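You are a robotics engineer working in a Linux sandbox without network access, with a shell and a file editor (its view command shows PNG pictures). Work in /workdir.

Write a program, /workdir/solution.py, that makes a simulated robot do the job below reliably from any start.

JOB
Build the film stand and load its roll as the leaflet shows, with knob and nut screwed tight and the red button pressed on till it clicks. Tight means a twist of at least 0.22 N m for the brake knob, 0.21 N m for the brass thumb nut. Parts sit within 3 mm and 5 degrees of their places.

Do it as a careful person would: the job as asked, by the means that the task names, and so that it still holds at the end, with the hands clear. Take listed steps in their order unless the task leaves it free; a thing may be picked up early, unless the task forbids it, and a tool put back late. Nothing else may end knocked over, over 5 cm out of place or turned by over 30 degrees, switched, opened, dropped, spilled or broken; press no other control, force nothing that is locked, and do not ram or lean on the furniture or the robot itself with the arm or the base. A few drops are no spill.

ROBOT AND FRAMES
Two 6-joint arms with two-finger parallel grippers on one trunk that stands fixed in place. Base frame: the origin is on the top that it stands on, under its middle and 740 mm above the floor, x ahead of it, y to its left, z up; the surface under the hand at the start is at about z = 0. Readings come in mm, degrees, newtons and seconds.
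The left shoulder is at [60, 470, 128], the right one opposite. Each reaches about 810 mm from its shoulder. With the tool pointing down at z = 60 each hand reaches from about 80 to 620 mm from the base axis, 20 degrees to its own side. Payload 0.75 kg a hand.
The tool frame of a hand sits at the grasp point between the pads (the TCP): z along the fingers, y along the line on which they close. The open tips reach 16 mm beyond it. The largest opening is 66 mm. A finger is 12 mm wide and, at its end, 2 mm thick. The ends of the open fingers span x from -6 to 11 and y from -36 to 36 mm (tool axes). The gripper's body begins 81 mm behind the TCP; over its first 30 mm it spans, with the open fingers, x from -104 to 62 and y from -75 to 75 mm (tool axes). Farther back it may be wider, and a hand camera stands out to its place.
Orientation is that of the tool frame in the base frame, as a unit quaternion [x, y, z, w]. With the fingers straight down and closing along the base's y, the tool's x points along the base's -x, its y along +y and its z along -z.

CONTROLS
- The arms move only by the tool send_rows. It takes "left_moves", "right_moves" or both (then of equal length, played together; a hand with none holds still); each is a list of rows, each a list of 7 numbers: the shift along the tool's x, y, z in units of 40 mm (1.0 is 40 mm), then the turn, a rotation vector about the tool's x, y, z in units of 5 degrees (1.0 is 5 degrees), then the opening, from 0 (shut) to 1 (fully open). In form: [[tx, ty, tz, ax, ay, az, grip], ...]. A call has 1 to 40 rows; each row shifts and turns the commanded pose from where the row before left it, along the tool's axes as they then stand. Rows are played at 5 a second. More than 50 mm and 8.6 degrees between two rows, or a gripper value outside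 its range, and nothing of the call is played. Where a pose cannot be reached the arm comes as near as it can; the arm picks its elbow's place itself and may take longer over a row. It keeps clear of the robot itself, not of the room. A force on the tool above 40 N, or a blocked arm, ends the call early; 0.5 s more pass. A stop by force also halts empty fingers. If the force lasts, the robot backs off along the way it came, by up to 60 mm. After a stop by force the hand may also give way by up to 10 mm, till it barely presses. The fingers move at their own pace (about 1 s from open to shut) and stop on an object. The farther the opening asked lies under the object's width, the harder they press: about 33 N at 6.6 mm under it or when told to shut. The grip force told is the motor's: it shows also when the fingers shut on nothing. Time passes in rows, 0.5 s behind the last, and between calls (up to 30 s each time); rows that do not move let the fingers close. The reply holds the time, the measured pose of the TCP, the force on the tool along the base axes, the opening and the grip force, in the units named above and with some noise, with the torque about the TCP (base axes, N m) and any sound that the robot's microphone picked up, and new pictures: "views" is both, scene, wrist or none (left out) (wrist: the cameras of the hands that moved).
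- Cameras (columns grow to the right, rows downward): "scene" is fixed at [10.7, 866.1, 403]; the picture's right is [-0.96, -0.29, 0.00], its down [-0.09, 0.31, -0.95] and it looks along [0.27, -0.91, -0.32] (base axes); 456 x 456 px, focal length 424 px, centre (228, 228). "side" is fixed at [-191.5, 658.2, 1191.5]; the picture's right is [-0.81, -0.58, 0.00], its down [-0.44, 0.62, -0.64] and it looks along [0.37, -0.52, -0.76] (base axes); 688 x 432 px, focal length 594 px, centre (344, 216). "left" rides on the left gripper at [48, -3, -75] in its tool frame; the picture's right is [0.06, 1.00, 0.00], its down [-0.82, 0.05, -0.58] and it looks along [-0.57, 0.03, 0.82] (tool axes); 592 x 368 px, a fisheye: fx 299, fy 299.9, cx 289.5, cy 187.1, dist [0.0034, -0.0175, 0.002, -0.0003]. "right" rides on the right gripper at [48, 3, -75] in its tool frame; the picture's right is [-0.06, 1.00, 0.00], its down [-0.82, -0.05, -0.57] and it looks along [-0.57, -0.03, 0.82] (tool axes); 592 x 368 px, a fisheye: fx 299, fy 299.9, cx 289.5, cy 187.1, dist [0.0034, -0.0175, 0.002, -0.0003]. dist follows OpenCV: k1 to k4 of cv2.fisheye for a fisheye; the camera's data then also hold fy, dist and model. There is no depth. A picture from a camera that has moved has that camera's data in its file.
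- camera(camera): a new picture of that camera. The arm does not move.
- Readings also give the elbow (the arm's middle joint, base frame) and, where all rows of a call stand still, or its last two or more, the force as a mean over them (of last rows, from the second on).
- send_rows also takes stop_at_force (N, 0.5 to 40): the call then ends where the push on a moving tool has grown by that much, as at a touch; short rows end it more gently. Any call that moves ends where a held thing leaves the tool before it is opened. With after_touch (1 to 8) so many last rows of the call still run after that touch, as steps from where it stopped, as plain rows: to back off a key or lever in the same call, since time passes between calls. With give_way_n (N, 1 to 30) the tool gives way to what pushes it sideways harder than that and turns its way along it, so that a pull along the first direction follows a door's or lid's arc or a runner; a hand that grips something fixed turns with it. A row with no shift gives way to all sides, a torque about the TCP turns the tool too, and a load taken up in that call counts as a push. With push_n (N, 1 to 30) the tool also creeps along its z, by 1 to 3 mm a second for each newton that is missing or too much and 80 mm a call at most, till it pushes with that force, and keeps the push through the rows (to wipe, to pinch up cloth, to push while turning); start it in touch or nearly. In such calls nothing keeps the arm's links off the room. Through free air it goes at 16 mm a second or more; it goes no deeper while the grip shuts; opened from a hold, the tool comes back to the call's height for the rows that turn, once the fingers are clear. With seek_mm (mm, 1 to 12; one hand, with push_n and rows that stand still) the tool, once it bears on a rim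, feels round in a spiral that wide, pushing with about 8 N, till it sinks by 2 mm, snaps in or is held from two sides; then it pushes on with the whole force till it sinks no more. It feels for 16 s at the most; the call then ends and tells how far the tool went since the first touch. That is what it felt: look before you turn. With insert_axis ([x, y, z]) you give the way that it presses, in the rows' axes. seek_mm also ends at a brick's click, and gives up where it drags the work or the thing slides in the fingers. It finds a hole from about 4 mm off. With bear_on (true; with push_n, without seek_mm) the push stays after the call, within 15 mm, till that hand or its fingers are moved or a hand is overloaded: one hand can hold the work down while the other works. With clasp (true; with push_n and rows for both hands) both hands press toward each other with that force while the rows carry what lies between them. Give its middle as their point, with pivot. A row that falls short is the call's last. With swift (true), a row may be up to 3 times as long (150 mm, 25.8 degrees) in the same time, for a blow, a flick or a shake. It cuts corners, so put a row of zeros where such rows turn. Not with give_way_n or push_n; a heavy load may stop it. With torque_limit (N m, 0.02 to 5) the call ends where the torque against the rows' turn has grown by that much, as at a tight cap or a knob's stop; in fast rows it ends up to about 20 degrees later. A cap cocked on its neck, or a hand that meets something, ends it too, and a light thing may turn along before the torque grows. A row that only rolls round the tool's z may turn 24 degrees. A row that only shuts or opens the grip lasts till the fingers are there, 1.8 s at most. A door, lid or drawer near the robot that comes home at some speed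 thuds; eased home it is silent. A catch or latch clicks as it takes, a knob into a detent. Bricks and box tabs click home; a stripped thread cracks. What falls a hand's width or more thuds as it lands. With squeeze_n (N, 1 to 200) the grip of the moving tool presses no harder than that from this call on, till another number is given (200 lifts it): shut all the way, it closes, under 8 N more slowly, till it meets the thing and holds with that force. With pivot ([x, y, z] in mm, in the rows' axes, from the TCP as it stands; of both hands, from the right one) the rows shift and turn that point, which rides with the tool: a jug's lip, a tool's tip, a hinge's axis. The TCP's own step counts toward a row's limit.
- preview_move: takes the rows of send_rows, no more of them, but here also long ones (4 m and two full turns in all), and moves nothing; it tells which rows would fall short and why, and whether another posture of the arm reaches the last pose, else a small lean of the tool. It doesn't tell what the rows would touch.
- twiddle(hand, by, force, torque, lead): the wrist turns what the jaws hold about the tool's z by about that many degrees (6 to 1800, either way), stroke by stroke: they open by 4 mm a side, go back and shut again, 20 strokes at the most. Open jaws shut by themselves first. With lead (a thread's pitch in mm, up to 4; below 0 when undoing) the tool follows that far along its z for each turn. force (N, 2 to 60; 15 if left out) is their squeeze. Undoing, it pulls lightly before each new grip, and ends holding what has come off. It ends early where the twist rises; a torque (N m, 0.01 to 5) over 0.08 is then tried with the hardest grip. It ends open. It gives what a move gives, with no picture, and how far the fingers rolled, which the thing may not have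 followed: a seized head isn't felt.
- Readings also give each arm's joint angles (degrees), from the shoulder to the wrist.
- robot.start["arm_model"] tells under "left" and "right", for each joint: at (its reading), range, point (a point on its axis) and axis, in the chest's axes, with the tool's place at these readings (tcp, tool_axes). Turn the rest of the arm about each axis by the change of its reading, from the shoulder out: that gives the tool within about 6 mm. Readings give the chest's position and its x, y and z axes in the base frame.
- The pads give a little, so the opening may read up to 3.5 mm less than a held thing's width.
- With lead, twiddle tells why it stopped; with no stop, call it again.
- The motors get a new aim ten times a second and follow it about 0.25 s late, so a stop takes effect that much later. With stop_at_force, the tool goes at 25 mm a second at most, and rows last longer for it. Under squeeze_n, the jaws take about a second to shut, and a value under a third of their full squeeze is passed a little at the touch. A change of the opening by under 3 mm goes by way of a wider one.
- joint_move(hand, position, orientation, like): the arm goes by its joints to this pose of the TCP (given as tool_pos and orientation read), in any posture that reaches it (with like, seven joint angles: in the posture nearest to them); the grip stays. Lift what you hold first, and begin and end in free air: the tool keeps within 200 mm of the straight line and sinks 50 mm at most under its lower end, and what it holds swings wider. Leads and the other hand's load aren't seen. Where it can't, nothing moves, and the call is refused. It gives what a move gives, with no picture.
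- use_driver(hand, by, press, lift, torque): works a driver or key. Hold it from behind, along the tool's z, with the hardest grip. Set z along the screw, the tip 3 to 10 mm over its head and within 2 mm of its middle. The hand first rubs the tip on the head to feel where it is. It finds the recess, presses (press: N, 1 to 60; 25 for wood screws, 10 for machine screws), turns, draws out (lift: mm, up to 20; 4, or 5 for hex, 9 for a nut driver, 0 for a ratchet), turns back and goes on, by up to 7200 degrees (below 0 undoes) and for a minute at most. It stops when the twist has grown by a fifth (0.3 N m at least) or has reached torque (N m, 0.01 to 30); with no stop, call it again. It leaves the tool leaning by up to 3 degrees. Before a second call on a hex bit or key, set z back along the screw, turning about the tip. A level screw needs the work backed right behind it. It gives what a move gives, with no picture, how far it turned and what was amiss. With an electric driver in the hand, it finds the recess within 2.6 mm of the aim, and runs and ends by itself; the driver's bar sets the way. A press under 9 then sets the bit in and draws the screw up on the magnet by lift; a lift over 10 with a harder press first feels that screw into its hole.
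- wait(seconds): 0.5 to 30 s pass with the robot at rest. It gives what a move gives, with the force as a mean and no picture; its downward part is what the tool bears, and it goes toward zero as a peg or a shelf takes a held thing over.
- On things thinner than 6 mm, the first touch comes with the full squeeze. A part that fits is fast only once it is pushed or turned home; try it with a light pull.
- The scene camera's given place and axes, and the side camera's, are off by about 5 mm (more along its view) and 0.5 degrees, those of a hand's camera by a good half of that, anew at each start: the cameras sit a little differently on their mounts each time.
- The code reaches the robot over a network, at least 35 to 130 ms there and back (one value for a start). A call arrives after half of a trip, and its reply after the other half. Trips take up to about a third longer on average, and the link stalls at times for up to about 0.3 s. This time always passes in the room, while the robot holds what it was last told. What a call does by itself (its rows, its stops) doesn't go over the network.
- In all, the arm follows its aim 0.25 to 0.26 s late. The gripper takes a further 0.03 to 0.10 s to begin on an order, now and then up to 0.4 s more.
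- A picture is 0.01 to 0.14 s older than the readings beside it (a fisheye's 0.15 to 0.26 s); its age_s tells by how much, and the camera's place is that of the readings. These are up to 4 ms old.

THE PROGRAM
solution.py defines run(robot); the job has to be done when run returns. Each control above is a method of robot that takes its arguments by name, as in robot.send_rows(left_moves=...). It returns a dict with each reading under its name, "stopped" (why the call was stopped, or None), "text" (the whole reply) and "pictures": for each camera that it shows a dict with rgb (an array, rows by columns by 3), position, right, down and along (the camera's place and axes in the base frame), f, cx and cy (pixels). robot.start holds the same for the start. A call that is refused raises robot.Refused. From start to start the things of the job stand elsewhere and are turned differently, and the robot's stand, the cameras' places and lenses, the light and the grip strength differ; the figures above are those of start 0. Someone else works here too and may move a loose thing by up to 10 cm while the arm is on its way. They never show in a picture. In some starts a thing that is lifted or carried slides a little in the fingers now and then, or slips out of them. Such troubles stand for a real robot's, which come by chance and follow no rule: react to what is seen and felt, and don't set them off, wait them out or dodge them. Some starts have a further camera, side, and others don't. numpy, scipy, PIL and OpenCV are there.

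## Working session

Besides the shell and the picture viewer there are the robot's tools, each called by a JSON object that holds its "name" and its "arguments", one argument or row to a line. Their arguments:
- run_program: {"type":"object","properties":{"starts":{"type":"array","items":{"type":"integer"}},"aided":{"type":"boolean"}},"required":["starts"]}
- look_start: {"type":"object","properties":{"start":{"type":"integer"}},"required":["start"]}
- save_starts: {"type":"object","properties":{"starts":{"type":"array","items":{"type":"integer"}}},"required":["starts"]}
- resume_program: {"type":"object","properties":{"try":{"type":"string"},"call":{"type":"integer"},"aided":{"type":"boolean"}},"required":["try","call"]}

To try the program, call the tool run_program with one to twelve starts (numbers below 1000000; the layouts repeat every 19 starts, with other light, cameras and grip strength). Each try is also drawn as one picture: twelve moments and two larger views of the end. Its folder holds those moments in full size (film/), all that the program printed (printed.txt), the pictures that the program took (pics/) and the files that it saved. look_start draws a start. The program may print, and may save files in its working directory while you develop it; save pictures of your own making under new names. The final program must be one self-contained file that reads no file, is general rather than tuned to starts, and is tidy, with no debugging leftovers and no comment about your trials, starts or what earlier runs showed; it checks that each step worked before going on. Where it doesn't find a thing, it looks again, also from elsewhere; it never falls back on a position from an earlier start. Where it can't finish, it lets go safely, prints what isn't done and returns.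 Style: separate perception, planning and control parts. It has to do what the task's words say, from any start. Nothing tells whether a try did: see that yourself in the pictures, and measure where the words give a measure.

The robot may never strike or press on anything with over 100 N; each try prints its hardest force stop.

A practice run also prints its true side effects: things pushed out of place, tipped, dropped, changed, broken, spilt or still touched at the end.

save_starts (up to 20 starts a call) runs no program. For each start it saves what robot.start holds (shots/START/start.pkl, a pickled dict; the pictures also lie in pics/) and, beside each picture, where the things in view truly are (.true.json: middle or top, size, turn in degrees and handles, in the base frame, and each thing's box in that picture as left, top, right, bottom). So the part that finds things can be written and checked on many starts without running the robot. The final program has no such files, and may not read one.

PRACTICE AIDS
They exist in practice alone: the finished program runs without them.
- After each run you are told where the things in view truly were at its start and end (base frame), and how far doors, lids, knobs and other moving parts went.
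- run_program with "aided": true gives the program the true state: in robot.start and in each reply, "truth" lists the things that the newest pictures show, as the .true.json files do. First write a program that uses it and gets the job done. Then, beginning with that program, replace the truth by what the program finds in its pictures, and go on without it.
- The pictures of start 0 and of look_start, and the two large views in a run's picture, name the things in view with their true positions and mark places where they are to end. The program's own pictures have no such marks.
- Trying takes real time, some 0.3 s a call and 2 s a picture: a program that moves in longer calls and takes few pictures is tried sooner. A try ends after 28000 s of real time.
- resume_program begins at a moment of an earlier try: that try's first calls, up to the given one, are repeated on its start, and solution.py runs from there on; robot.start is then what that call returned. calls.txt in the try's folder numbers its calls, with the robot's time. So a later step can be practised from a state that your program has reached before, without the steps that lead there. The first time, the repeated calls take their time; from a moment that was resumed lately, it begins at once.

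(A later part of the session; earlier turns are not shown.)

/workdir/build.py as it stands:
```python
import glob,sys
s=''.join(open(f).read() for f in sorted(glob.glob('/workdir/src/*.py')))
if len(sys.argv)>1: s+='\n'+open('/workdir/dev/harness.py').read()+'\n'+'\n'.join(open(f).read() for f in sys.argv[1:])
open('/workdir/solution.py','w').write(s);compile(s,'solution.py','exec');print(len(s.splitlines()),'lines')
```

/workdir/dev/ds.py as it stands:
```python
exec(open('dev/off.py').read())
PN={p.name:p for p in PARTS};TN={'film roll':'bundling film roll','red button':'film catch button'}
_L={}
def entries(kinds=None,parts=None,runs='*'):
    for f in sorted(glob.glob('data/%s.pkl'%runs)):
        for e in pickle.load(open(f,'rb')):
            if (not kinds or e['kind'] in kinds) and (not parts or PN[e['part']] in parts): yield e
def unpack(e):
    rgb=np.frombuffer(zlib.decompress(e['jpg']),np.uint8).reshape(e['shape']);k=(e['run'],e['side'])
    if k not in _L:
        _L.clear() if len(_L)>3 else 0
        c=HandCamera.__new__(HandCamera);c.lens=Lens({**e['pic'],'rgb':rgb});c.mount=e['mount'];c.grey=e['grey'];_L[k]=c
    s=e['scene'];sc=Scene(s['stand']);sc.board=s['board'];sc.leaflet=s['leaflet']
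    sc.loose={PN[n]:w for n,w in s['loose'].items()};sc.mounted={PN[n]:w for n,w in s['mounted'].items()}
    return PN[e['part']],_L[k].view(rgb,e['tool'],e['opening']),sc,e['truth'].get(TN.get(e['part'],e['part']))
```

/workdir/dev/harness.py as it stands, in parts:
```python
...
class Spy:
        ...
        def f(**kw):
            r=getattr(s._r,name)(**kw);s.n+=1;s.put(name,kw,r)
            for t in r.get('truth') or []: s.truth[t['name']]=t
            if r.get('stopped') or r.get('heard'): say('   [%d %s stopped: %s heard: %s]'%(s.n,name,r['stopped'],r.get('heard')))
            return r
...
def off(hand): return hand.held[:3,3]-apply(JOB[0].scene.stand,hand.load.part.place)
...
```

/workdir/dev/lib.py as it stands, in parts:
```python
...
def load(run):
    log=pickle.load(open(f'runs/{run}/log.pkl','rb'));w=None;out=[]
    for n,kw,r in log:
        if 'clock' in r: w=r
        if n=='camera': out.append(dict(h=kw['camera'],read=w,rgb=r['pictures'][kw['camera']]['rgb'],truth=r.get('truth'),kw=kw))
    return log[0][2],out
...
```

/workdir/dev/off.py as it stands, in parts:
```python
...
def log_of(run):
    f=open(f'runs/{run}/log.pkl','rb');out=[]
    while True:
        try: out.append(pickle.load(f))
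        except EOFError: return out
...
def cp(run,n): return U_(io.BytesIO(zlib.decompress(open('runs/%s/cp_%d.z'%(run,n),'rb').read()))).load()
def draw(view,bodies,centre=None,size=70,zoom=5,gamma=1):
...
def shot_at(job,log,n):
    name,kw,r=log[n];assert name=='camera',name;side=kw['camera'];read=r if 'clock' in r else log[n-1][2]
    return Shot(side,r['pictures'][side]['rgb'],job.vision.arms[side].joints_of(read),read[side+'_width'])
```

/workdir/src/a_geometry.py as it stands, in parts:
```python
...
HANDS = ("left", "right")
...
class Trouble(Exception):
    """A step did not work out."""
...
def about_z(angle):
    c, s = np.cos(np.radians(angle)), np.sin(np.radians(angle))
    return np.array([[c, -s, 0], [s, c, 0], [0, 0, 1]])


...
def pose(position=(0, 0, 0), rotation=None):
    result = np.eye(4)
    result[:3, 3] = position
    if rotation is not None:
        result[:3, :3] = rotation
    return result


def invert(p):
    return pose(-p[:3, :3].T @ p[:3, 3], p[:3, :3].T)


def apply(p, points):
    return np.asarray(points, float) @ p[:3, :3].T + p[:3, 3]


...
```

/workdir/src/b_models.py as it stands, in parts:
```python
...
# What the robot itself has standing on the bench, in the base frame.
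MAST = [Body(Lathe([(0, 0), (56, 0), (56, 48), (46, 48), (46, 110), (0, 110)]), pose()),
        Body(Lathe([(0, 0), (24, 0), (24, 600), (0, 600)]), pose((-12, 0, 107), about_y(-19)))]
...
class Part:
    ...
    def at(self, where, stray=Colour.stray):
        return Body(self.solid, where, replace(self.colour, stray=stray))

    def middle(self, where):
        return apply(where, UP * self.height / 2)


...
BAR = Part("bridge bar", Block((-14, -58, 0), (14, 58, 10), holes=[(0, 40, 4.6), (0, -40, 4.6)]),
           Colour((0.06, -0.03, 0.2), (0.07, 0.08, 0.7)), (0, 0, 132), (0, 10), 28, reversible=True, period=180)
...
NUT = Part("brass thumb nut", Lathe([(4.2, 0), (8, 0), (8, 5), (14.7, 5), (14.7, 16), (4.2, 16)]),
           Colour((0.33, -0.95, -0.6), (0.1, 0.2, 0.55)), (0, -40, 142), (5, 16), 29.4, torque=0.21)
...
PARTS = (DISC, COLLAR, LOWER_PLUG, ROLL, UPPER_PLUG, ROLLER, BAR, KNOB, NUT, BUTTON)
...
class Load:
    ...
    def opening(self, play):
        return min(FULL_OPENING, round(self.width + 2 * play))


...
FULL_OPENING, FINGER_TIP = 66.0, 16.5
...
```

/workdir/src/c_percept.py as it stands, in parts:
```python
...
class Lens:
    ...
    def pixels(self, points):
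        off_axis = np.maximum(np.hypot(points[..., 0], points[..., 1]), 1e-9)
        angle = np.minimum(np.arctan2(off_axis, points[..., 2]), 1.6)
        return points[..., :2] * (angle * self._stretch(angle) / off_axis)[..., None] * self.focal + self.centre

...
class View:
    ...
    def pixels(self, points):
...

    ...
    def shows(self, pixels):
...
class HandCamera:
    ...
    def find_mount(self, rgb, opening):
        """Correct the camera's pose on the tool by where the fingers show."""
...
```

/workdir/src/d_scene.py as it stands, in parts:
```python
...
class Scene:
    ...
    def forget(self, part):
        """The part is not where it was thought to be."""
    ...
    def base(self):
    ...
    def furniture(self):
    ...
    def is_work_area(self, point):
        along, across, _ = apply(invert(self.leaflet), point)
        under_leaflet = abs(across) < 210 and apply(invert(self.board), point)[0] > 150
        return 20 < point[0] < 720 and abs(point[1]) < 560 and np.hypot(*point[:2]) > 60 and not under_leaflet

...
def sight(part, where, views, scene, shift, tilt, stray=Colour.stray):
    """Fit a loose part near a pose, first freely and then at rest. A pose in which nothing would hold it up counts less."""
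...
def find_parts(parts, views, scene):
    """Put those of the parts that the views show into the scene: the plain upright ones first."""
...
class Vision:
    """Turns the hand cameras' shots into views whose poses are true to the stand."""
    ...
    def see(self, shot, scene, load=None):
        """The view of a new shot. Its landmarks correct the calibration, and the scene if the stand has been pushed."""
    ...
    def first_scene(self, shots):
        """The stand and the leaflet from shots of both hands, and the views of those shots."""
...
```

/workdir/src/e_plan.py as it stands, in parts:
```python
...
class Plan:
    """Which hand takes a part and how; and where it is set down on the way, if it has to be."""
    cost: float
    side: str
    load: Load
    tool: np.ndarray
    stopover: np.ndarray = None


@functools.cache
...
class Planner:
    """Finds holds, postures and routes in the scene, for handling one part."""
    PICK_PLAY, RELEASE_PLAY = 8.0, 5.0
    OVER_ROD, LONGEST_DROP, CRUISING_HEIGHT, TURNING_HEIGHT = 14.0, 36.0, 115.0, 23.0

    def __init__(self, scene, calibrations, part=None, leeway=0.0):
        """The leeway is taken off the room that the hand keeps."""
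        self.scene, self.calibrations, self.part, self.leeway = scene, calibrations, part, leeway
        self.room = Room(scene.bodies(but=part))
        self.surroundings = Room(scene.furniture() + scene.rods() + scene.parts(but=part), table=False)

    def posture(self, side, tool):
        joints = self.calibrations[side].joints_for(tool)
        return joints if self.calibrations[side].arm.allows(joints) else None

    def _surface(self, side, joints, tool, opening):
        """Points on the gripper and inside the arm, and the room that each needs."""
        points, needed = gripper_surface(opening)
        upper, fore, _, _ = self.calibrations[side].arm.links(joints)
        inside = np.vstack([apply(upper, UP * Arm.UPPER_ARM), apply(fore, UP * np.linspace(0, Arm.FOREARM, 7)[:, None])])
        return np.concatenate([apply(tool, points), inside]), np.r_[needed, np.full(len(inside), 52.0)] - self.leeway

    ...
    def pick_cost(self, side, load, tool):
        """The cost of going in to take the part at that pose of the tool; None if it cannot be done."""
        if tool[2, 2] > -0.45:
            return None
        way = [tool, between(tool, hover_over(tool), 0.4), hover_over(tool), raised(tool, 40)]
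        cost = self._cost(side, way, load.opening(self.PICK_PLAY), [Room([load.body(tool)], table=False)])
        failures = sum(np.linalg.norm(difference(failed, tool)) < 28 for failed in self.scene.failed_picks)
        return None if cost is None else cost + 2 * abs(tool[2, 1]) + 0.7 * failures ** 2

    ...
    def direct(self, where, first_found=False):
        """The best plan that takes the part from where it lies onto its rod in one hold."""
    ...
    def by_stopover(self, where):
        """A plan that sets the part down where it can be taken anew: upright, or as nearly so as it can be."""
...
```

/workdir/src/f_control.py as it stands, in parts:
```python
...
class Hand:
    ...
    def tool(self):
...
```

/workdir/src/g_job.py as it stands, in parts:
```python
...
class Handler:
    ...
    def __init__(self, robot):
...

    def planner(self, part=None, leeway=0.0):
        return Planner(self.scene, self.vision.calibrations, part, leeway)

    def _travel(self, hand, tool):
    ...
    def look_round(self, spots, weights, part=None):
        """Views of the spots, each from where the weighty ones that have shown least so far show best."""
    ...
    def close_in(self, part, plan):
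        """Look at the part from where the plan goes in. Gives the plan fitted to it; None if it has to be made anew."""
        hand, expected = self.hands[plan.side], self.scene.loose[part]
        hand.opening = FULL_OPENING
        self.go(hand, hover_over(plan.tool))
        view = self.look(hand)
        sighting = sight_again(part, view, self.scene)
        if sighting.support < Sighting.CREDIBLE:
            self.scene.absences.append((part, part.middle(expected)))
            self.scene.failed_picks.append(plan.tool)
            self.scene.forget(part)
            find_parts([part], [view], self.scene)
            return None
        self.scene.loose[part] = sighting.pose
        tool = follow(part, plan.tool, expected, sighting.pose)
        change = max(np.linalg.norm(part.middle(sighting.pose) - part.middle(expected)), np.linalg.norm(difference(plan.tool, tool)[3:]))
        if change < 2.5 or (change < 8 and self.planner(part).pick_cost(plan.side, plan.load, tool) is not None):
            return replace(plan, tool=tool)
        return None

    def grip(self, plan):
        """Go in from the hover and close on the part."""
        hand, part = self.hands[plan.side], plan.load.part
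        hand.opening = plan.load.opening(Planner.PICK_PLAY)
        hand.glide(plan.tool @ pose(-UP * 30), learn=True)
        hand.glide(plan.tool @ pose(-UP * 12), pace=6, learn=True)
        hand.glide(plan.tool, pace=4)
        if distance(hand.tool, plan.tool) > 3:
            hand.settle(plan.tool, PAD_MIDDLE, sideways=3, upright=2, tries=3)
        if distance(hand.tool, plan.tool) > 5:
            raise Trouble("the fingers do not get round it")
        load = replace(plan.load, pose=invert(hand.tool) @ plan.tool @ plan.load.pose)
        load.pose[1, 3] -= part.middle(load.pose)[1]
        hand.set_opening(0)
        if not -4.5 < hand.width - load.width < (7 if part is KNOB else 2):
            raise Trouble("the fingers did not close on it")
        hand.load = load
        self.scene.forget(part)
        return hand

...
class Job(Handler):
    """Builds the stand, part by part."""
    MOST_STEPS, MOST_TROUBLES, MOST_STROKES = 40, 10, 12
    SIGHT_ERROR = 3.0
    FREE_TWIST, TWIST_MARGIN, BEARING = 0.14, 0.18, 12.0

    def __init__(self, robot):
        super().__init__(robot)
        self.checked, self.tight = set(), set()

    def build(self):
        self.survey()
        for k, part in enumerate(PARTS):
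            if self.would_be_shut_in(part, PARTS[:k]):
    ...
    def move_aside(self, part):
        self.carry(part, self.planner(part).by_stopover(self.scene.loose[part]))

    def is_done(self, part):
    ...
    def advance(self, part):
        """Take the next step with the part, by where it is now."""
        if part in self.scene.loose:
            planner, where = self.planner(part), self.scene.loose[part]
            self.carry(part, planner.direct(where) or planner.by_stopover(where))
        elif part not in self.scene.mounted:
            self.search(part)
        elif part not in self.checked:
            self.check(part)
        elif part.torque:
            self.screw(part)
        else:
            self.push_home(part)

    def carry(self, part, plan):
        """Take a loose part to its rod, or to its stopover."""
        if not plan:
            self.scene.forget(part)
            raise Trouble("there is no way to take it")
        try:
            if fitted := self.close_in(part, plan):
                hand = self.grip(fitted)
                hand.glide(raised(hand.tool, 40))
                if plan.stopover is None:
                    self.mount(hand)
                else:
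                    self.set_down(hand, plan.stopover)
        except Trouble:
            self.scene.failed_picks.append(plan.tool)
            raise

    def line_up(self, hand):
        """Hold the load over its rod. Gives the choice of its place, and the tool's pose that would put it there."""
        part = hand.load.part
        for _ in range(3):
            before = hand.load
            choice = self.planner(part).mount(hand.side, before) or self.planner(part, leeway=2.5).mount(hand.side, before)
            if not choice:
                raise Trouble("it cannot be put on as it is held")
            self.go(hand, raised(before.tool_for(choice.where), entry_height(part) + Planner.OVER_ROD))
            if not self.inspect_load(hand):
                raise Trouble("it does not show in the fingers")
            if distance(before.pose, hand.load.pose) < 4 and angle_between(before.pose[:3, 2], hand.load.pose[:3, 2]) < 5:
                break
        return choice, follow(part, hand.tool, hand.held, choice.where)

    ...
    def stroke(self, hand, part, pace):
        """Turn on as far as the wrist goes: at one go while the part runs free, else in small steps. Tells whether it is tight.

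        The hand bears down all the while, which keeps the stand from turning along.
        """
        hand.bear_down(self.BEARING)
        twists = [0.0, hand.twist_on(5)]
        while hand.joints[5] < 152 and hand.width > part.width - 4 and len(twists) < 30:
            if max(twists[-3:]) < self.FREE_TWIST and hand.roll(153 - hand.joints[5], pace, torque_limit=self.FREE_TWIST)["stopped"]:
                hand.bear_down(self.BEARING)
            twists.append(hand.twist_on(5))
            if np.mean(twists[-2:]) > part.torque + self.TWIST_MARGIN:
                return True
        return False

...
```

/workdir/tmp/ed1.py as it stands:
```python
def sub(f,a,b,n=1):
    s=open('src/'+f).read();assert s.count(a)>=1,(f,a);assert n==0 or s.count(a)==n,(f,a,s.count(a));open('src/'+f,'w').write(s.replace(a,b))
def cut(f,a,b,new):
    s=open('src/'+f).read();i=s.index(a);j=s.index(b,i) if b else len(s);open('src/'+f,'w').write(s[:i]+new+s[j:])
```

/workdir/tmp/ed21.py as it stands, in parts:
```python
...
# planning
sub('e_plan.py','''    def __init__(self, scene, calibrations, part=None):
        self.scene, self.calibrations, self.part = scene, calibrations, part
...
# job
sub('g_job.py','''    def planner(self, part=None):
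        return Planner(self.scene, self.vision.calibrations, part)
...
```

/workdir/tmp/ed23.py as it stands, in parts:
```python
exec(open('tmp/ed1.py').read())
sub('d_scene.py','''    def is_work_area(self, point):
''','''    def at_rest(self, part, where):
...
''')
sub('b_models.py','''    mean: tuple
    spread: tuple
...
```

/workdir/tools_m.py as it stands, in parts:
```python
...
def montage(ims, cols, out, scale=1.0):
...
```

```bash
cd /workdir && head -3 runs/020_start1/trace.txt | cut -c1-700; grep -n "bridge" runs/020_start1/trace.txt | sed -n 2,8p | cut -c1-200; cat > tmp/v10.py <<'E'
exec(open('dev/ds.py').read())
run='020_start1';f=open(f'runs/{run}/log.pkl','rb');log=[pickle.load(f) for _ in range(35)];st=log[0][2]
class J: vision=Vision(st)
truth={t['name']:t for e in log for t in e[2].get('truth') or []};print(truth['bridge bar'])
for s in HANDS: J.vision.cameras[s].find_mount(st['pictures'][s]['rgb'],FULL_OPENING)
shots=[shot_at(J,log,n) for n,e in enumerate(log) if e[0]=='camera']
sc,views=J.vision.first_scene(shots[:10]);find_parts(PARTS,views,sc);w=sc.loose[BAR];print(w)
t=truth['bridge bar'];del sc.loose[BAR];wt=pose(np.add(t['centre'],[5,0,-5]),about_z(t['yaw']+90));s=sight(BAR,wt,views,sc,6,12);print(s.support,s.count);s2=sight(BAR,w,views,sc,1,1);print(s2.support,s2.count)
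ims=[]
for q in (w,s.pose):
  ims+=[draw(v,[BAR.at(q)],BAR.middle(q),150,2) for v in views if v.shows(v.pixels(BAR.middle(q)[None]))[0]][:5]
montage(ims,5,'tmp/v2.png')
E
python3 tmp/v10.py
```

```text
   find_parts n34 brake disc [278.7 286.5  14.5] t32; collar [ 354.2 -225.7   20. ] t0; lower core plug [167.  139.4  24.1] t0; film roll [ 427.6 -303.2   52.6] t0; upper core plug [102.6 -71.7  13.6] t0; guide roller [380.  167.7  56.4] t0; bridge bar [ 237.7 -213.4   17.4] t0; brake knob [315.9 151.1  23.8] t0; brass thumb nut [  98.7 -224.     8.3] t0; red button [419.4 102.6  20.9] t0
CP 34 advance brake disc t 42.7 cpu 35 15:08:10
   plan left b-12 h7 c4.0 
94:CP 229 advance bridge bar t 487.5 cpu 129 15:16:48
96:   close_in n232 ok bridge bar [ 237.6 -213.9   16.2] t0 true ([230.0, -216.0, 17.0], 0, 148.0)
102:CP 250 advance bridge bar t 522.6 cpu 130 15:17:25
{'name': 'bridge bar', 'centre': [230.0, -216.0, 17.0], 'size': [116.0, 28.0, 10.0], 'yaw': 148.0, 'tilt': 0, 'foot_top_z': [12.0, 22.0]}
[[ -0.03  -1.     0.   554.76]
 [  0.17  -0.01  -0.99 166.78]
 [  0.98  -0.03   0.17  12.99]
 [  0.     0.     0.     1.  ]]
0.7445688780922458 471
0.8416165871532252 399
```

View /workdir/tmp/v2.png

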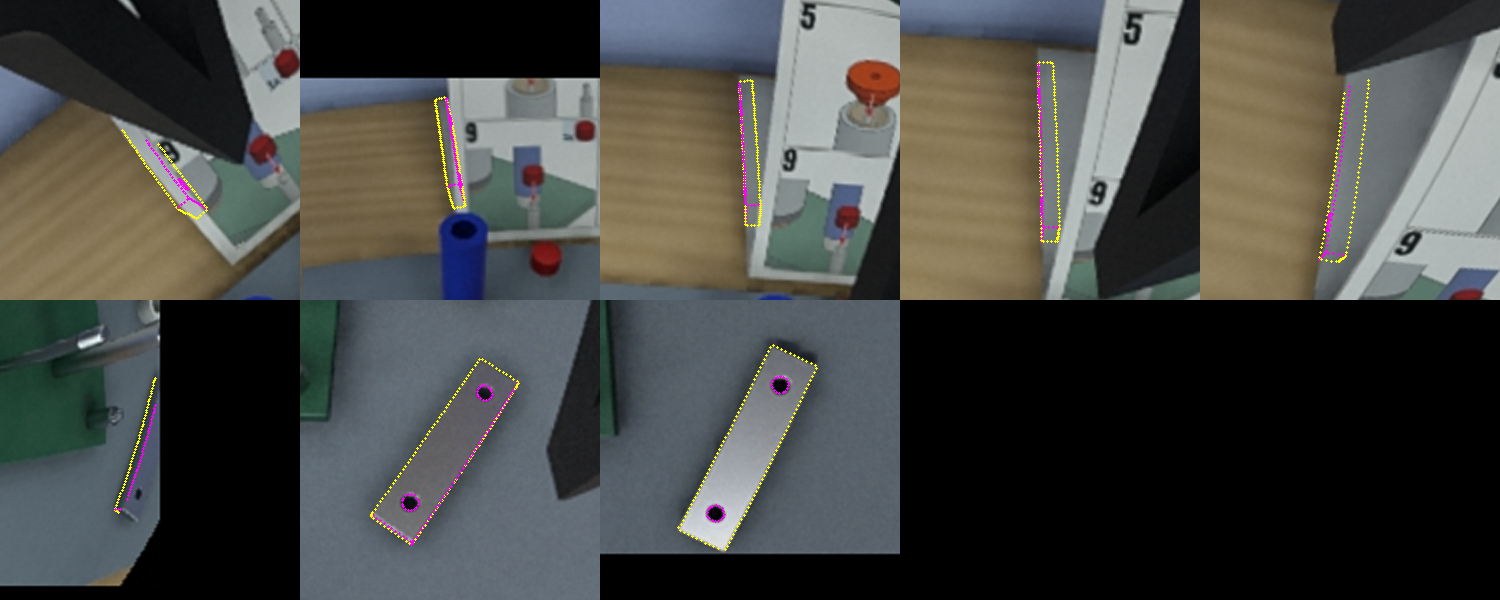

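```bash
cd /workdir && cat > tmp/ed24.py <<'E'
exec(open('tmp/ed1.py').read())
sub('d_scene.py','''        along, across, _ = apply(invert(self.leaflet), point)
        under_leaflet = abs(across) < 210 and apply(invert(self.board), point)[0] > 150
''','''        under_leaflet = abs(apply(invert(self.leaflet), point)[1]) < 228 and apply(invert(self.board), point)[0] > 150
''')
sub('b_models.py','[(0, 0), (56, 0), (56, 48), (46, 48), (46, 110), (0, 110)]','[(0, 0), (53, 0), (53, 46), (43, 46), (43, 105), (0, 105)]')
E
python3 tmp/ed24.py; cat > tmp/v11.py <<'E'
exec(open('dev/off.py').read())
def desc(plan):
    if not plan: return None
    l=plan.load;return '%s c%.1f b%d h%.0f z%s %s'%(plan.side,plan.cost,np.degrees(np.arctan2(l.pose[0,2],-l.pose[2,2])),apply(invert(l.pose),[4.5,0,8])[2],plan.tool[:3,2],'' if plan.stopover is None else plan.stopover[:3,3])
def ladder(job,p):
    for lw in (0,2.5,5):
        t=time.time();pl=job.planner(p,lw);w=job.scene.loose[p];plan=pl.direct(w) or pl.by_stopover(w);print(p.name,p.middle(w),w[:3,2],lw,desc(plan),'%.0fs'%(time.time()-t),flush=True)
        if plan: break
job=cp('021_start10',215);log=log_of('021_start10');sc=job.scene
v=job.vision.see(shot_at(job,log,215),sc);del sc.loose[BAR];find_parts([BAR],[v],sc);ladder(job,BAR)
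ns=sorted(int(f.split('_')[-1][:-2]) for f in glob.glob('runs/021_start15/cp_*.z'))
for n in ns[::-1]:
    job=cp('021_start15',n)
    if NUT in job.scene.loose: break
ladder(job,NUT)
log=log_of('021_start15');m=max(k for k in range(n+1) if log[k][0]=='camera');v=job.vision.see(shot_at(job,log,m),job.scene);w=job.scene.loose[NUT]
montage([draw(v,job.scene.furniture()+job.scene.base()),draw(v,[NUT.at(w)],NUT.middle(w),90,4)],2,'tmp/v2.png')
E
python3 tmp/v11.py; cat dev/layouts.py; timeout 200 python3 tmp/t21.py 1 | cut -c1-100
```

```text
bridge bar [ 220.63 -343.95   13.19] [ 0.02 -0.43  0.9 ] 0 right c4.3 b24 h13 z[-0.42  0.33 -0.85]  0s
brass thumb nut [499.51 -54.9   14.1 ] [-0.61 -0.4   0.69] 0 None 13s
brass thumb nut [499.51 -54.9   14.1 ] [-0.61 -0.4   0.69] 2.5 None 11s
brass thumb nut [499.51 -54.9   14.1 ] [-0.61 -0.4   0.69] 5 right c5.2 b-24 h14 z[ 0.23  0.5  -0.84]  6s
L=pickle.load(open('tmp/layouts.pkl','rb'));st=pickle.load(open('shots/0/start.pkl','rb'))
def layout(s):
    T=L[s];c=T['film stand base']['centre'][:2] if 'film stand base' in T else {1:(303,0),7:(403,0)}[s]
    sc=Scene(pose([*c,0]))
    for p in PARTS:
        t=T[tname(p)];m=np.array(t['centre']);R=about_z(t['yaw']+(90 if p is BAR else 0))
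        if t['tilt']:
            loc=m[:2]-c;d={(1,0):abs(loc[0]-130),(-1,0):abs(loc[0]+170),(0,1):abs(loc[1]-330),(0,-1):abs(loc[1]+330)}
            o=np.array([*min(d,key=d.get),0.])
            if t['tilt'] in(90,51): o=about_z(t['yaw'])@[0,1,0]
            R=turn(cross(UP,o)*t['tilt'])@R
        w=pose(m,R)@invert(p.to_middle)
        sc.loose[p]=w if t['tilt'] else sc.settled(p,w)
    return sc
1 [303.   0.] disc: NONE 22s | colla: r c2.1 b0 h12 d33 4s | plug: l c2.1 b0 h18 d18 | roll: r c2.2 
```

View /workdir/tmp/v2.png

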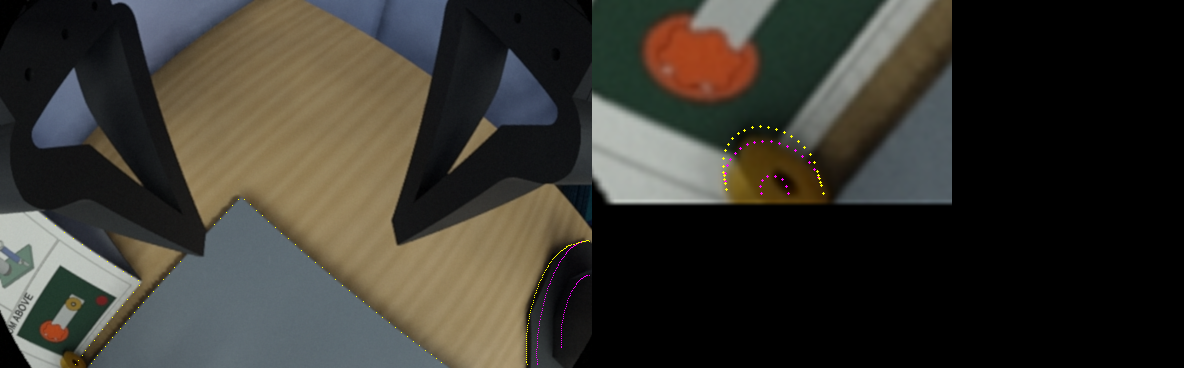

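```bash
cd /workdir && cat > tmp/ed25.py <<'E'
exec(open('tmp/ed1.py').read())
sub('e_plan.py','''    def __init__(self, scene, calibrations, part=None, leeway=0.0):
        """The leeway is taken off the room that the hand keeps."""
        self.scene, self.calibrations, self.part, self.leeway = scene, calibrations, part, leeway
''','''    def __init__(self, scene, calibrations, part=None, roominess=1.0):
        """The roominess is the share of its usual distances that the hand keeps."""
        self.scene, self.calibrations, self.part, self.roominess = scene, calibrations, part, roominess
''')
sub('e_plan.py','np.r_[needed, np.full(len(inside), 52.0)] - self.leeway','np.r_[needed * self.roominess, np.full(len(inside), 52.0)]')
sub('e_plan.py','''    PICK_PLAY, RELEASE_PLAY = 8.0, 5.0
''','''    ROOMINESS, RELEASE_PLAY = (1.0, 0.55, 0.15), 5.0
''')
sub('e_plan.py','''    def posture(self, side, tool):
''','''    def pick_opening(self, load):
        return load.opening(2.5 + 5.5 * self.roominess)

    def posture(self, side, tool):
''')
sub('e_plan.py','load.opening(self.PICK_PLAY)','self.pick_opening(load)')
sub('e_plan.py','''    stopover: np.ndarray = None
''','''    stopover: np.ndarray = None
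    roominess: float = 1.0
''')
sub('g_job.py','''    def planner(self, part=None, leeway=0.0):
        return Planner(self.scene, self.vision.calibrations, part, leeway)
''','''    def planner(self, part=None, roominess=1.0):
        return Planner(self.scene, self.vision.calibrations, part, roominess)
''')
sub('g_job.py','self.planner(part, leeway=2.5)','self.planner(part, roominess=0.55)')
sub('g_job.py','plan.load.opening(Planner.PICK_PLAY)','self.planner(part, plan.roominess).pick_opening(plan.load)')
sub('g_job.py','''        if change < 2.5 or (change < 8 and self.planner(part).pick_cost(plan.side, plan.load, tool) is not None):
            return replace(plan, tool=tool)
        return None
''','''        if change < 2.5 or (change < 10 and self.planner(part, 0.8 * plan.roominess).pick_cost(plan.side, plan.load, tool)):
            return replace(plan, tool=tool)
        self.scene.failed_picks.append(plan.tool)
        return None
''')
sub('g_job.py','''            planner, where = self.planner(part), self.scene.loose[part]
            self.carry(part, planner.direct(where) or planner.by_stopover(where))
''','''            self.carry(part, self.plan_for(part))
''')
sub('g_job.py','''    def carry(self, part, plan):
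        """Take a loose part to its rod, or to its stopover."""
        if not plan:
            self.scene.forget(part)
            raise Trouble("there is no way to take it")
''','''    def plan_for(self, part):
        """The best plan for a loose part. Where there is none, it is looked at anew, and the hand makes do with less room."""
        for roominess in Planner.ROOMINESS:
            planner, where = self.planner(part, roominess), self.scene.loose[part]
            if plan := planner.direct(where) or planner.by_stopover(where):
                return replace(plan, roominess=roominess)
            self.scene.forget(part)
            spots = apply(where, part.skin)
            find_parts([part], list(itertools.islice(self.look_round(spots, np.ones(len(spots))), 2)), self.scene)
            if part not in self.scene.loose:
                self.scene.absences.append((part, part.middle(where)))
                raise Trouble("it is not where it seemed to be")
        self.scene.absences.append((part, part.middle(self.scene.loose[part])))
        self.scene.forget(part)
        raise Trouble("there is no way to take it")

    def carry(self, part, plan):
        """Take a loose part to its rod, or to its stopover."""
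''')
sub('g_job.py','''        self.carry(part, self.planner(part).by_stopover(self.scene.loose[part]))
''','''        if not (plan := self.planner(part).by_stopover(self.scene.loose[part])):
            raise Trouble("there is no way to move it aside")
        self.carry(part, plan)
''')
E
python3 tmp/ed25.py; cat > tmp/v11.py <<'E'
exec(open('dev/off.py').read())
def desc(plan):
    if not plan: return None
    l=plan.load;return '%s c%.1f b%d h%.0f z%s %s'%(plan.side,plan.cost,np.degrees(np.arctan2(l.pose[0,2],-l.pose[2,2])),apply(invert(l.pose),[4.5,0,8])[2],plan.tool[:3,2],'' if plan.stopover is None else plan.stopover[:3,3])
def ladder(job,p):
    for lw in Planner.ROOMINESS:
        t=time.time();pl=job.planner(p,lw);w=job.scene.loose[p];plan=pl.direct(w) or pl.by_stopover(w);print(p.name,p.middle(w),w[:3,2],lw,desc(plan),'%.0fs'%(time.time()-t),flush=True)
        if plan: break
ns=sorted(int(f.split('_')[-1][:-2]) for f in glob.glob('runs/021_start15/cp_*.z'))
log=log_of('021_start15');print([t for t in log[-3][2].get('truth') or [] if 'nut' in t['name']]);ims=[]
for n in [n for n in ns if n>445][:9]:
    job=cp('021_start15',n);sc=job.scene
    for m in range(n+1,min(k for k in ns if k>n)+1):
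        if log[m][0]=='camera':
            v=job.vision.see(shot_at(job,log,m),sc);c=np.array([492,-62,23.])
            if v.shows(v.pixels(c[None]))[0]:
                sc.loose.pop(NUT,0);sc.mounted.pop(NUT,0);find_parts([NUT],[v],sc);w=sc.loose.get(NUT);print(m,None if w is None else (NUT.middle(w),w[:3,2]),[t for t in log[m][2]['truth'] if 'nut' in t['name']])
                ims.append(draw(v,[] if w is None else [NUT.at(w)],c,80,4))
                if w is not None: good=job,w
montage(ims[:12],4,'tmp/v2.png')
job,w=good;job.scene.loose[NUT]=w;ladder(job,NUT)
E
python3 tmp/v11.py
```

```text
[{'name': 'brass thumb nut', 'centre': [492.0, -66.0, 23.0], 'size': [30.0, 30.0, 16.0], 'yaw': 0.0, 'tilt': 90, 'foot_top_z': [6.0, 40.0]}]
452 (array([511.45, -66.73,   8.1 ]), array([-0., -0., -1.])) [{'name': 'brass thumb nut', 'centre': [492.0, -66.0, 23.0], 'size': [30.0, 30.0, 16.0], 'yaw': 0.0, 'tilt': 90, 'foot_top_z': [6.0, 40.0]}]
455 None [{'name': 'brass thumb nut', 'centre': [492.0, -66.0, 23.0], 'size': [30.0, 30.0, 16.0], 'yaw': 0.0, 'tilt': 90, 'foot_top_z': [6.0, 40.0]}]
458 None [{'name': 'brass thumb nut', 'centre': [492.0, -66.0, 23.0], 'size': [30.0, 30.0, 16.0], 'yaw': 0.0, 'tilt': 90, 'foot_top_z': [6.0, 40.0]}]
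468 None [{'name': 'brass thumb nut', 'centre': [492.0, -66.0, 23.0], 'size': [30.0, 30.0, 16.0], 'yaw': 0.0, 'tilt': 90, 'foot_top_z': [6.0, 40.0]}]
472 None [{'name': 'brass thumb nut', 'centre': [492.0, -66.0, 23.0], 'size': [30.0, 30.0, 16.0], 'yaw': 0.0, 'tilt': 90, 'foot_top_z': [6.0, 40.0]}]
476 None [{'name': 'brass thumb nut', 'centre': [492.0, -66.0, 23.0], 'size': [30.0, 30.0, 16.0], 'yaw': 0.0, 'tilt': 90, 'foot_top_z': [6.0, 40.0]}]
480 (array([501.07, -76.82,  14.67]), array([-0.1 ,  0.99,  0.  ])) [{'name': 'brass thumb nut', 'centre': [492.0, -66.0, 23.0], 'size': [30.0, 30.0, 16.0], 'yaw': 0.0, 'tilt': 90, 'foot_top_z': [6.0, 40.0]}]
484 None [{'name': 'brass thumb nut', 'centre': [492.0, -66.0, 23.0], 'size': [30.0, 30.0, 16.0], 'yaw': 0.0, 'tilt': 90, 'foot_top_z': [6.0, 40.0]}]
506 None [{'name': 'brass thumb nut', 'centre': [492.0, -66.0, 23.0], 'size': [30.0, 30.0, 16.0], 'yaw': 0.0, 'tilt': 90, 'foot_top_z': [6.0, 40.0]}]
509 None [{'name': 'brass thumb nut', 'centre': [492.0, -66.0, 23.0], 'size': [30.0, 30.0, 16.0], 'yaw': 0.0, 'tilt': 90, 'foot_top_z': [6.0, 40.0]}]
513 None [{'name': 'brass thumb nut', 'centre': [492.0, -66.0, 23.0], 'size': [30.0, 30.0, 16.0], 'yaw': 0.0, 'tilt': 90, 'foot_top_z': [6.0, 40.0]}]
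519 None [{'name': 'brass thumb nut', 'centre': [492.0, -66.0, 23.0], 'size': [30.0, 30.0, 16.0], 'yaw': 0.0, 'tilt': 90, 'foot_top_z': [6.0, 40.0]}]
522 None [{'name': 'brass thumb nut', 'centre': [492.0, -66.0, 23.0], 'size': [30.0, 30.0, 16.0], 'yaw': 0.0, 'tilt': 90, 'foot_top_z': [6.0, 40.0]}]
525 (array([491.95, -59.88,  20.91]), array([ 0.02, -1.  ,  0.01])) [{'name': 'brass thumb nut', 'centre': [492.0, -66.0, 23.0], 'size': [30.0, 30.0, 16.0], 'yaw': 0.0, 'tilt': 90, 'foot_top_z': [6.0, 40.0]}]
529 None [{'name': 'brass thumb nut', 'centre': [492.0, -66.0, 23.0], 'size': [30.0, 30.0, 16.0], 'yaw': 0.0, 'tilt': 90, 'foot_top_z': [6.0, 40.0]}]
547 None [{'name': 'brass thumb nut', 'centre': [492.0, -66.0, 23.0], 'size': [30.0, 30.0, 16.0], 'yaw': 0.0, 'tilt': 90, 'foot_top_z': [6.0, 40.0]}]
555 None [{'name': 'brass thumb nut', 'centre': [492.0, -66.0, 23.0], 'size': [30.0, 30.0, 16.0], 'yaw': 0.0, 'tilt': 90, 'foot_top_z': [6.0, 40.0]}]
561 (array([492.67, -58.17,  19.32]), array([ 0.08, -0.99,  0.06])) [{'name': 'brass thumb nut', 'centre': [492.0, -66.0, 23.0], 'size': [30.0, 30.0, 16.0], 'yaw': 0.0, 'tilt': 90, 'foot_top_z': [6.0, 40.0]}]
brass thumb nut [492.67 -58.17  19.32] [ 0.08 -0.99  0.06] 1.0 None 8s
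brass thumb nut [492.67 -58.17  19.32] [ 0.08 -0.99  0.06] 0.55 None 8s
brass thumb nut [492.67 -58.17  19.32] [ 0.08 -0.99  0.06] 0.15 None 8s
```

View /workdir/tmp/v2.png

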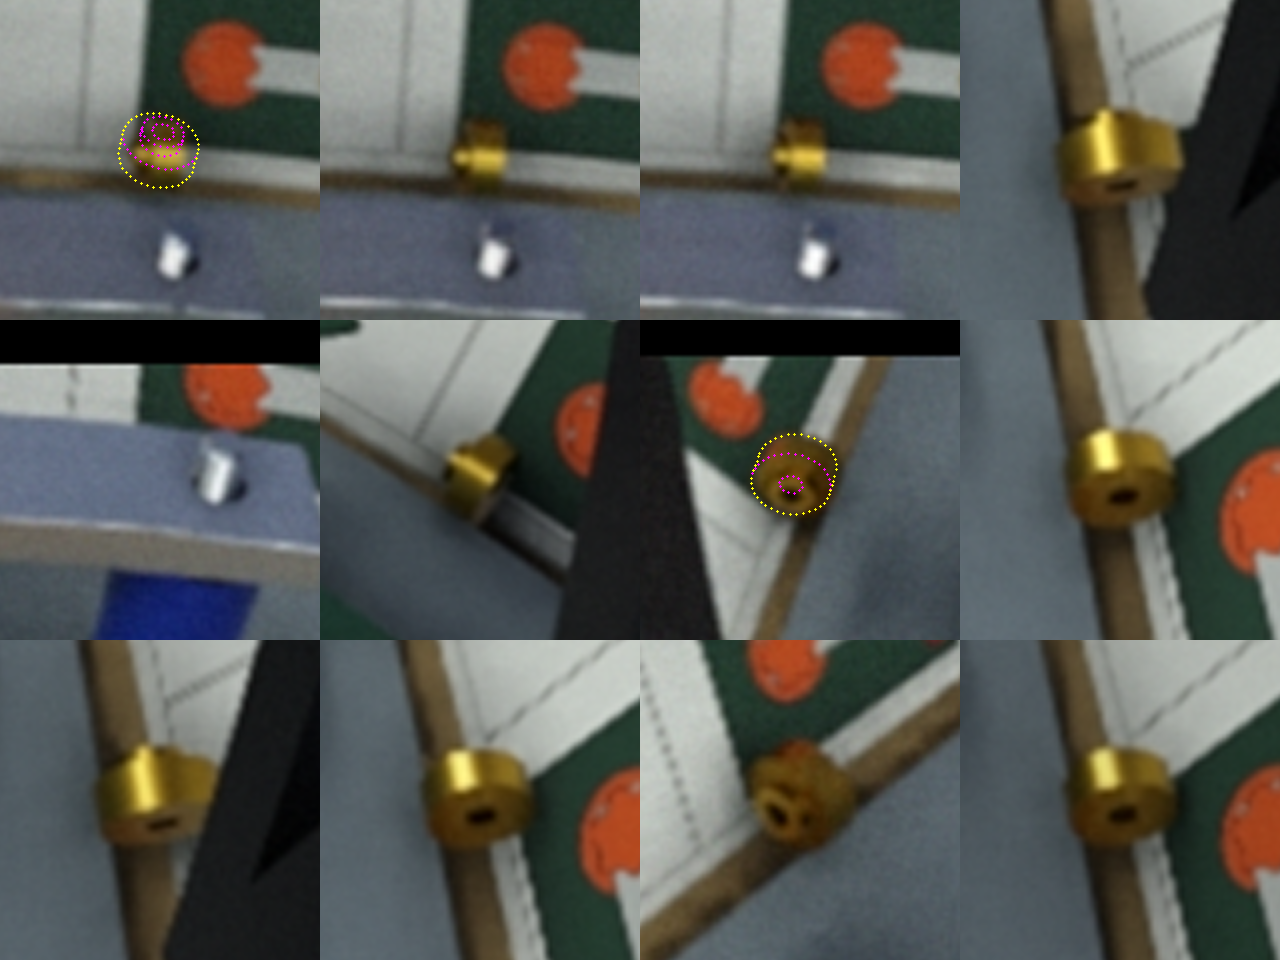

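```bash
cd /workdir && grep -B3 -A3 "slipped\|thud" runs/0{18,19,20,21}_*/trace.txt | sed 's/  */ /g; s/^runs.//; s/.trace.txt//' | grep -v "^--\|CP \|twist_on\| plan " | cut -c1-170 | head -60
```

```text
019_start5- close_in n80 ok lower core plug [229.1 266.9 23.3] t0 true ([230.0, 267.0, 24.0], 0)
019_start5- grip n84 w 36.1/37.4 miss [ 0.1 -0.4 -0.3]
019_start5- [85 send_rows stopped: stopped in row 6 (left hand): the held thing left the tool; the commanded pose is now the measured one heard: None]
019_start5:RECOVER n85 <run_path>.Trouble: it has slipped out of the fingers
019_start5- find_parts n91 lower core plug [227.5 264.6 23.8] t0
019_start5- close_in n219 ok bridge bar [203.3 82.7 16.4] t0 true ([204.0, 83.0, 17.0], 0)
019_start5- grip n223 w 27.4/28.0 miss [0.2 0.4 0.1]
019_start5- [224 send_rows stopped: stopped in row 6 (left hand): the held thing left the tool; the commanded pose is now the measured one heard: None]
019_start5:RECOVER n224 <run_path>.Trouble: it has slipped out of the fingers
019_start5- find_parts n231 bridge bar [202.8 82.9 17. ] t0
019_start5- close_in n366 ok brass thumb nut [ 241.5 -213.5 19.3] t0 true ([243.0, -212.0, 20.0], 0)
019_start5- grip n370 w 28.5/29.4 miss [-0.1 -0.9 -1. ]
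019_start5:RECOVER n371 <run_path>.Trouble: it has slipped out of the fingers
019_start5- find_parts n377 brass thumb nut [ 242.4 -213. 19.7] t0
020_start1- close_in n133 ok upper core plug [102.9 -71.2 11.9] t0 true ([96.0, -73.0, 13.0], 0, -151.0)
020_start1- grip n137 w 54.8/56.0 miss [-0.4 -0.7 0.3]
020_start1- [138 send_rows stopped: stopped in row 6 (right hand): the held thing left the tool; the commanded pose is now the measured one heard: None]
020_start1:RECOVER n138 <run_path>.Trouble: it has slipped out of the fingers
020_start1- find_parts n144 upper core plug [100.4 -69.7 12.5] t0
020_start1- grip n154 w 54.8/56.0 miss [-1.4 -0.1 -0.7]
020_start1-RECOVER n155 <run_path>.Trouble: there is no clear route
020_start1: [162 send_rows stopped: None heard: thud]
020_start1- find_parts n164 upper core plug [ 45.5 -107.8 18. ] t50
020_start1- close_in n167 ok upper core plug [ 45.4 -108.2 18.8] t50 true ([39.0, -109.0, 20.0], 50, -158.0)
020_start1- grip n171 w 54.8/56.0 miss [-0.6 -0.6 -0.9]
020_start1- [172 send_rows stopped: stopped in row 6 (right hand): the held thing left the tool; the commanded pose is now the measured one heard: None]
020_start1:RECOVER n172 <run_path>.Trouble: it has slipped out of the fingers
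020_start1- find_parts n178 upper core plug [ 43.4 -93.1 12.3] t0
020_start13- close_in n38 ok brake disc [ 153. -110.1 4.7] t0 true ([151.0, -109.0, 4.0], 0, -15.0)
020_start13- grip n42 w 41.7/44.0 miss [-0.3 -1. 0.7]
020_start13- [43 send_rows stopped: stopped in row 6 (left hand): the held thing left the tool; the commanded pose is now the measured one heard: None]
020_start13:RECOVER n43 <run_path>.Trouble: it has slipped out of the fingers
020_start13- find_parts n50 brake disc [ 153.7 -109.7 4.2] t0
020_start6- close_in n377 ok brass thumb nut [408.7 -95.8 19.7] t0 true ([405.0, -96.0, 20.0], 0, 155.0)
020_start6- grip n381 w 28.3/29.4 miss [ 0.6 -2.1 -0.8]
020_start6- [382 send_rows stopped: stopped in row 6 (right hand): the held thing left the tool; the commanded pose is now the measured one heard: None]
020_start6:RECOVER n382 <run_path>.Trouble: it has slipped out of the fingers
020_start6- find_parts n388 brass thumb nut [409.6 -99.1 19.8] t0
020_start7- seek n374 [2.7 7.2 7.1] ['the right tool went since the first touch: [2.7, 5.9, -1.1]']
020_start7- enter n374 True off [2.7 7.2 7.1] fit 9.2 F [ 4.4 3.7 16.4]
020_start7- release n377 [-1. 0.3 7.9] [-2.5 -1.6 5.7]
020_start7: [379 send_rows stopped: None heard: thud]
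020_start7- find_on_rod n382 None reg True true ([290.0, -104.0, 20.0], 180, 74.0)
020_start7- find_on_rod n386 None reg True true ([290.0, -104.0, 20.0], 180, 74.0)
021_start14- fit_load n382 0.70 b-15 h12 moved [-0.1 -0. 0.1 0.1 0.5 -0. ] reg True true ([347.0, -42.0, 158.0], 15, -45.0)
021_start14- set_on n382 True off [-2.1 0.4 5.5] tilt 0.7 F [ -6.4 -11.7 -1.8]
021_start14- release n382 [-2.1 0.4 5.5] [ -6.4 -11.7 -1.8]
021_start14: [384 send_rows stopped: None heard: thud]
021_start14- find_on_rod n387 None reg True true ([232.0, -55.0, 20.0], 180, -99.0)
021_start14- find_on_rod n390 None reg True true ([232.0, -55.0, 20.0], 180, -99.0)
021_start15- fit_load n443 0.72 b15 h17 moved [-0.1 0.1 0.3 -0.1 0.3 -0. ] reg True true ([356.0, -40.0, 161.0], 15, -118.0)
021_start15- set_on n443 True off [ 0.1 -0.3 5.7] tilt 0.6 F [3.2 5.6 8.9]
021_start15- release n443 [ 0.1 -0.3 5.7] [3.2 5.6 8.9]
021_start15: [445 send_rows stopped: None heard: thud]
021_start15- find_on_rod n448 None reg True true ([492.0, -66.0, 23.0], 90, 0.0)
021_start15- find_on_rod n452 None reg True true ([492.0, -66.0, 23.0], 90, 0.0)grep: runs/018_*/trace.txt: No such file or directory
```

```bash
cd /workdir && python3 - <<'E'
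exec(open('tmp/ed1.py').read())
sub('g_job.py','''        if change < 2.5 or (change < 10 and self.planner(part, 0.8 * plan.roominess).pick_cost(plan.side, plan.load, tool)):
''','''        planner = self.planner(part, 0.8 * plan.roominess)
        if change < 2.5 or (change < 10 and planner.pick_cost(plan.side, plan.load, tool) is not None):
''')
E
python3 build.py dev/none.py; for s in 3 4 8 12 14 15; do echo "== $s"; awk '/^CP/{if(l)print l; l=""} /twist_on/{l=l" "$3"@"$5} /set_opening/{l=l" |"} END{if(l)print l}' runs/021_start$s/trace.txt | cut -c1-900; done
```

```text
2335 lines
== 3
 | 0.06@-155 0.03@158 | 0.02@-137 0.05@158 | 0.06@-137 0.09@158 | 0.02@-137 0.04@158 | 0.11@-137 0.06@158 | 0.06@-137 0.05@158 | 0.08@-138 0.04@158 | 0.07@-137 0.26@-26 0.30@-22 0.28@-16 0.34@-11 0.35@-7 0.40@-2 0.40@3
 | 0.05@-121 0.04@158 | 0.05@-138 0.07@158 | 0.06@-137 0.02@158 | 0.09@-137 0.01@158 | 0.09@-137 0.04@158 | 0.08@-137 0.06@158 | 0.05@-138 0.03@158 | 0.03@-137 0.24@-58 0.34@-53 0.31@-49 0.16@-43 0.21@-38 0.31@-33 0.21@-28 0.55@-25 0.66@-20
== 4
 | 0.06@-151 0.05@158 | 0.04@-138 0.07@158 | 0.10@-137 0.06@158 | 0.05@-137 0.08@158 | 0.05@-137 0.05@158 | 0.04@-138 0.06@158 | 0.04@-137 0.09@158 | 0.05@-137 0.23@-28 0.29@-24 0.27@-19 0.28@-14 0.25@-9 0.32@-4 0.38@1 0.40@6 0.44@10
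 | 0.05@-123 0.08@158 | 0.01@-138 0.03@158 | 0.02@-137 0.02@158 | 0.11@-137 0.05@158 | 0.05@-138 0.04@158 | 0.09@-137 0.02@158 | 0.07@-137 0.03@158 | 0.09@-138 0.29@-27 0.30@-22 0.38@-18 0.18@-12 0.31@-7 0.28@-3 0.17@3 0.30@8 0.23@13 0.42@17 0.54@21
== 8
 | 0.09@-142 0.03@158 | 0.09@-138 0.03@158 | 0.09@-138 0.05@157 | 0.06@-138 0.13@158 | 0.01@-137 0.04@157 | -0.00@-138 0.04@158 | 0.04@-138 0.02@158 | 0.05@-137 0.31@-6 0.31@-1 0.31@4 0.33@9 0.44@13 0.44@18
 | 0.02@-119 0.05@158 | 0.06@-138 0.03@158 | 0.11@-138 0.07@158 | 0.05@-138 0.04@158 | 0.07@-138 0.05@158 | 0.03@-138 0.05@158 | 0.05@-138 0.05@158 | 0.07@-138 0.29@-54 0.42@-50 0.37@-44
== 12
 | 0.06@-124 0.08@158 | 0.08@-137 0.08@158 | 0.09@-137 0.09@158 | 0.06@-137 0.04@158 | 0.12@-137 0.07@158 | 0.13@-137 0.09@158 | 0.08@-138 0.05@158 | 0.07@-137 0.34@11 0.37@16 0.39@21 0.35@26 0.43@31 0.38@36
 | 0.06@-121 -0.01@158 | 0.05@-137 0.00@158 | 0.08@-137 0.03@158 | 0.02@-137 -0.01@158 | 0.08@-137 0.05@158 | 0.07@-137 0.05@158 | 0.06@-137 0.08@158 | 0.05@-137 0.09@-49 0.32@-37 0.26@-32 0.40@-28 0.47@-23
== 14
 | 0.07@-111 0.03@158 | 0.01@-137 0.09@158 | 0.09@-138 0.04@158 | 0.08@-138 0.08@158 | 0.04@-137 0.04@158 | 0.10@-138 0.08@158 | 0.06@-137 0.10@158 | 0.06@-137 0.23@26 0.29@31 0.31@36 0.33@41 0.40@46 0.43@51
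 | 0.06@-121 0.04@158 | 0.10@-138 0.06@158 | 0.05@-138 0.08@158 | 0.09@-137 0.05@158 | 0.07@-138 0.07@158 | 0.10@-138 0.06@158 | 0.07@-137 0.07@158 | 0.07@-137 0.35@-28 0.29@-23 0.29@-18 0.40@-13 0.37@-9 0.37@-3 0.33@2 0.10@8 0.26@12 0.37@17 0.32@22 0.24@28 0.29@32 0.31@37 0.30@42 0.57@46
== 15
 | -0.04@-144 0.08@158 | 0.07@-137 0.08@158 | 0.03@-137 0.02@158 | 0.01@-137 0.10@158 | -0.01@-137 0.03@158 | 0.06@-137 0.02@158 | 0.04@-138 0.11@158 | 0.05@-138 0.56@-112 0.63@-108
```

```bash
cd /workdir && python3 - <<'E'
exec(open('tmp/ed1.py').read())
sub('g_job.py','''    FREE_TWIST, TWIST_MARGIN, BEARING = 0.14, 0.18, 12.0
''','''    FREE_TWIST, BEARING = 0.14, 12.0
    # By how much the mean of so many readings has to pass a part's mark, for the wrist's friction and their noise.
    TWIST_MARGINS = {1: 0.3, 2: 0.18, 5: 0.12}
''')
sub('g_job.py','''            if np.mean(twists[-2:]) > part.torque + self.TWIST_MARGIN:
''','''            if any(sum(twists[-count:]) / count > part.torque + margin for count, margin in self.TWIST_MARGINS.items()):
''')
E
python3 build.py dev/none.py; rm -rf bak/src_5; cp -r src bak/src_5
```

```text
2337 lines
```

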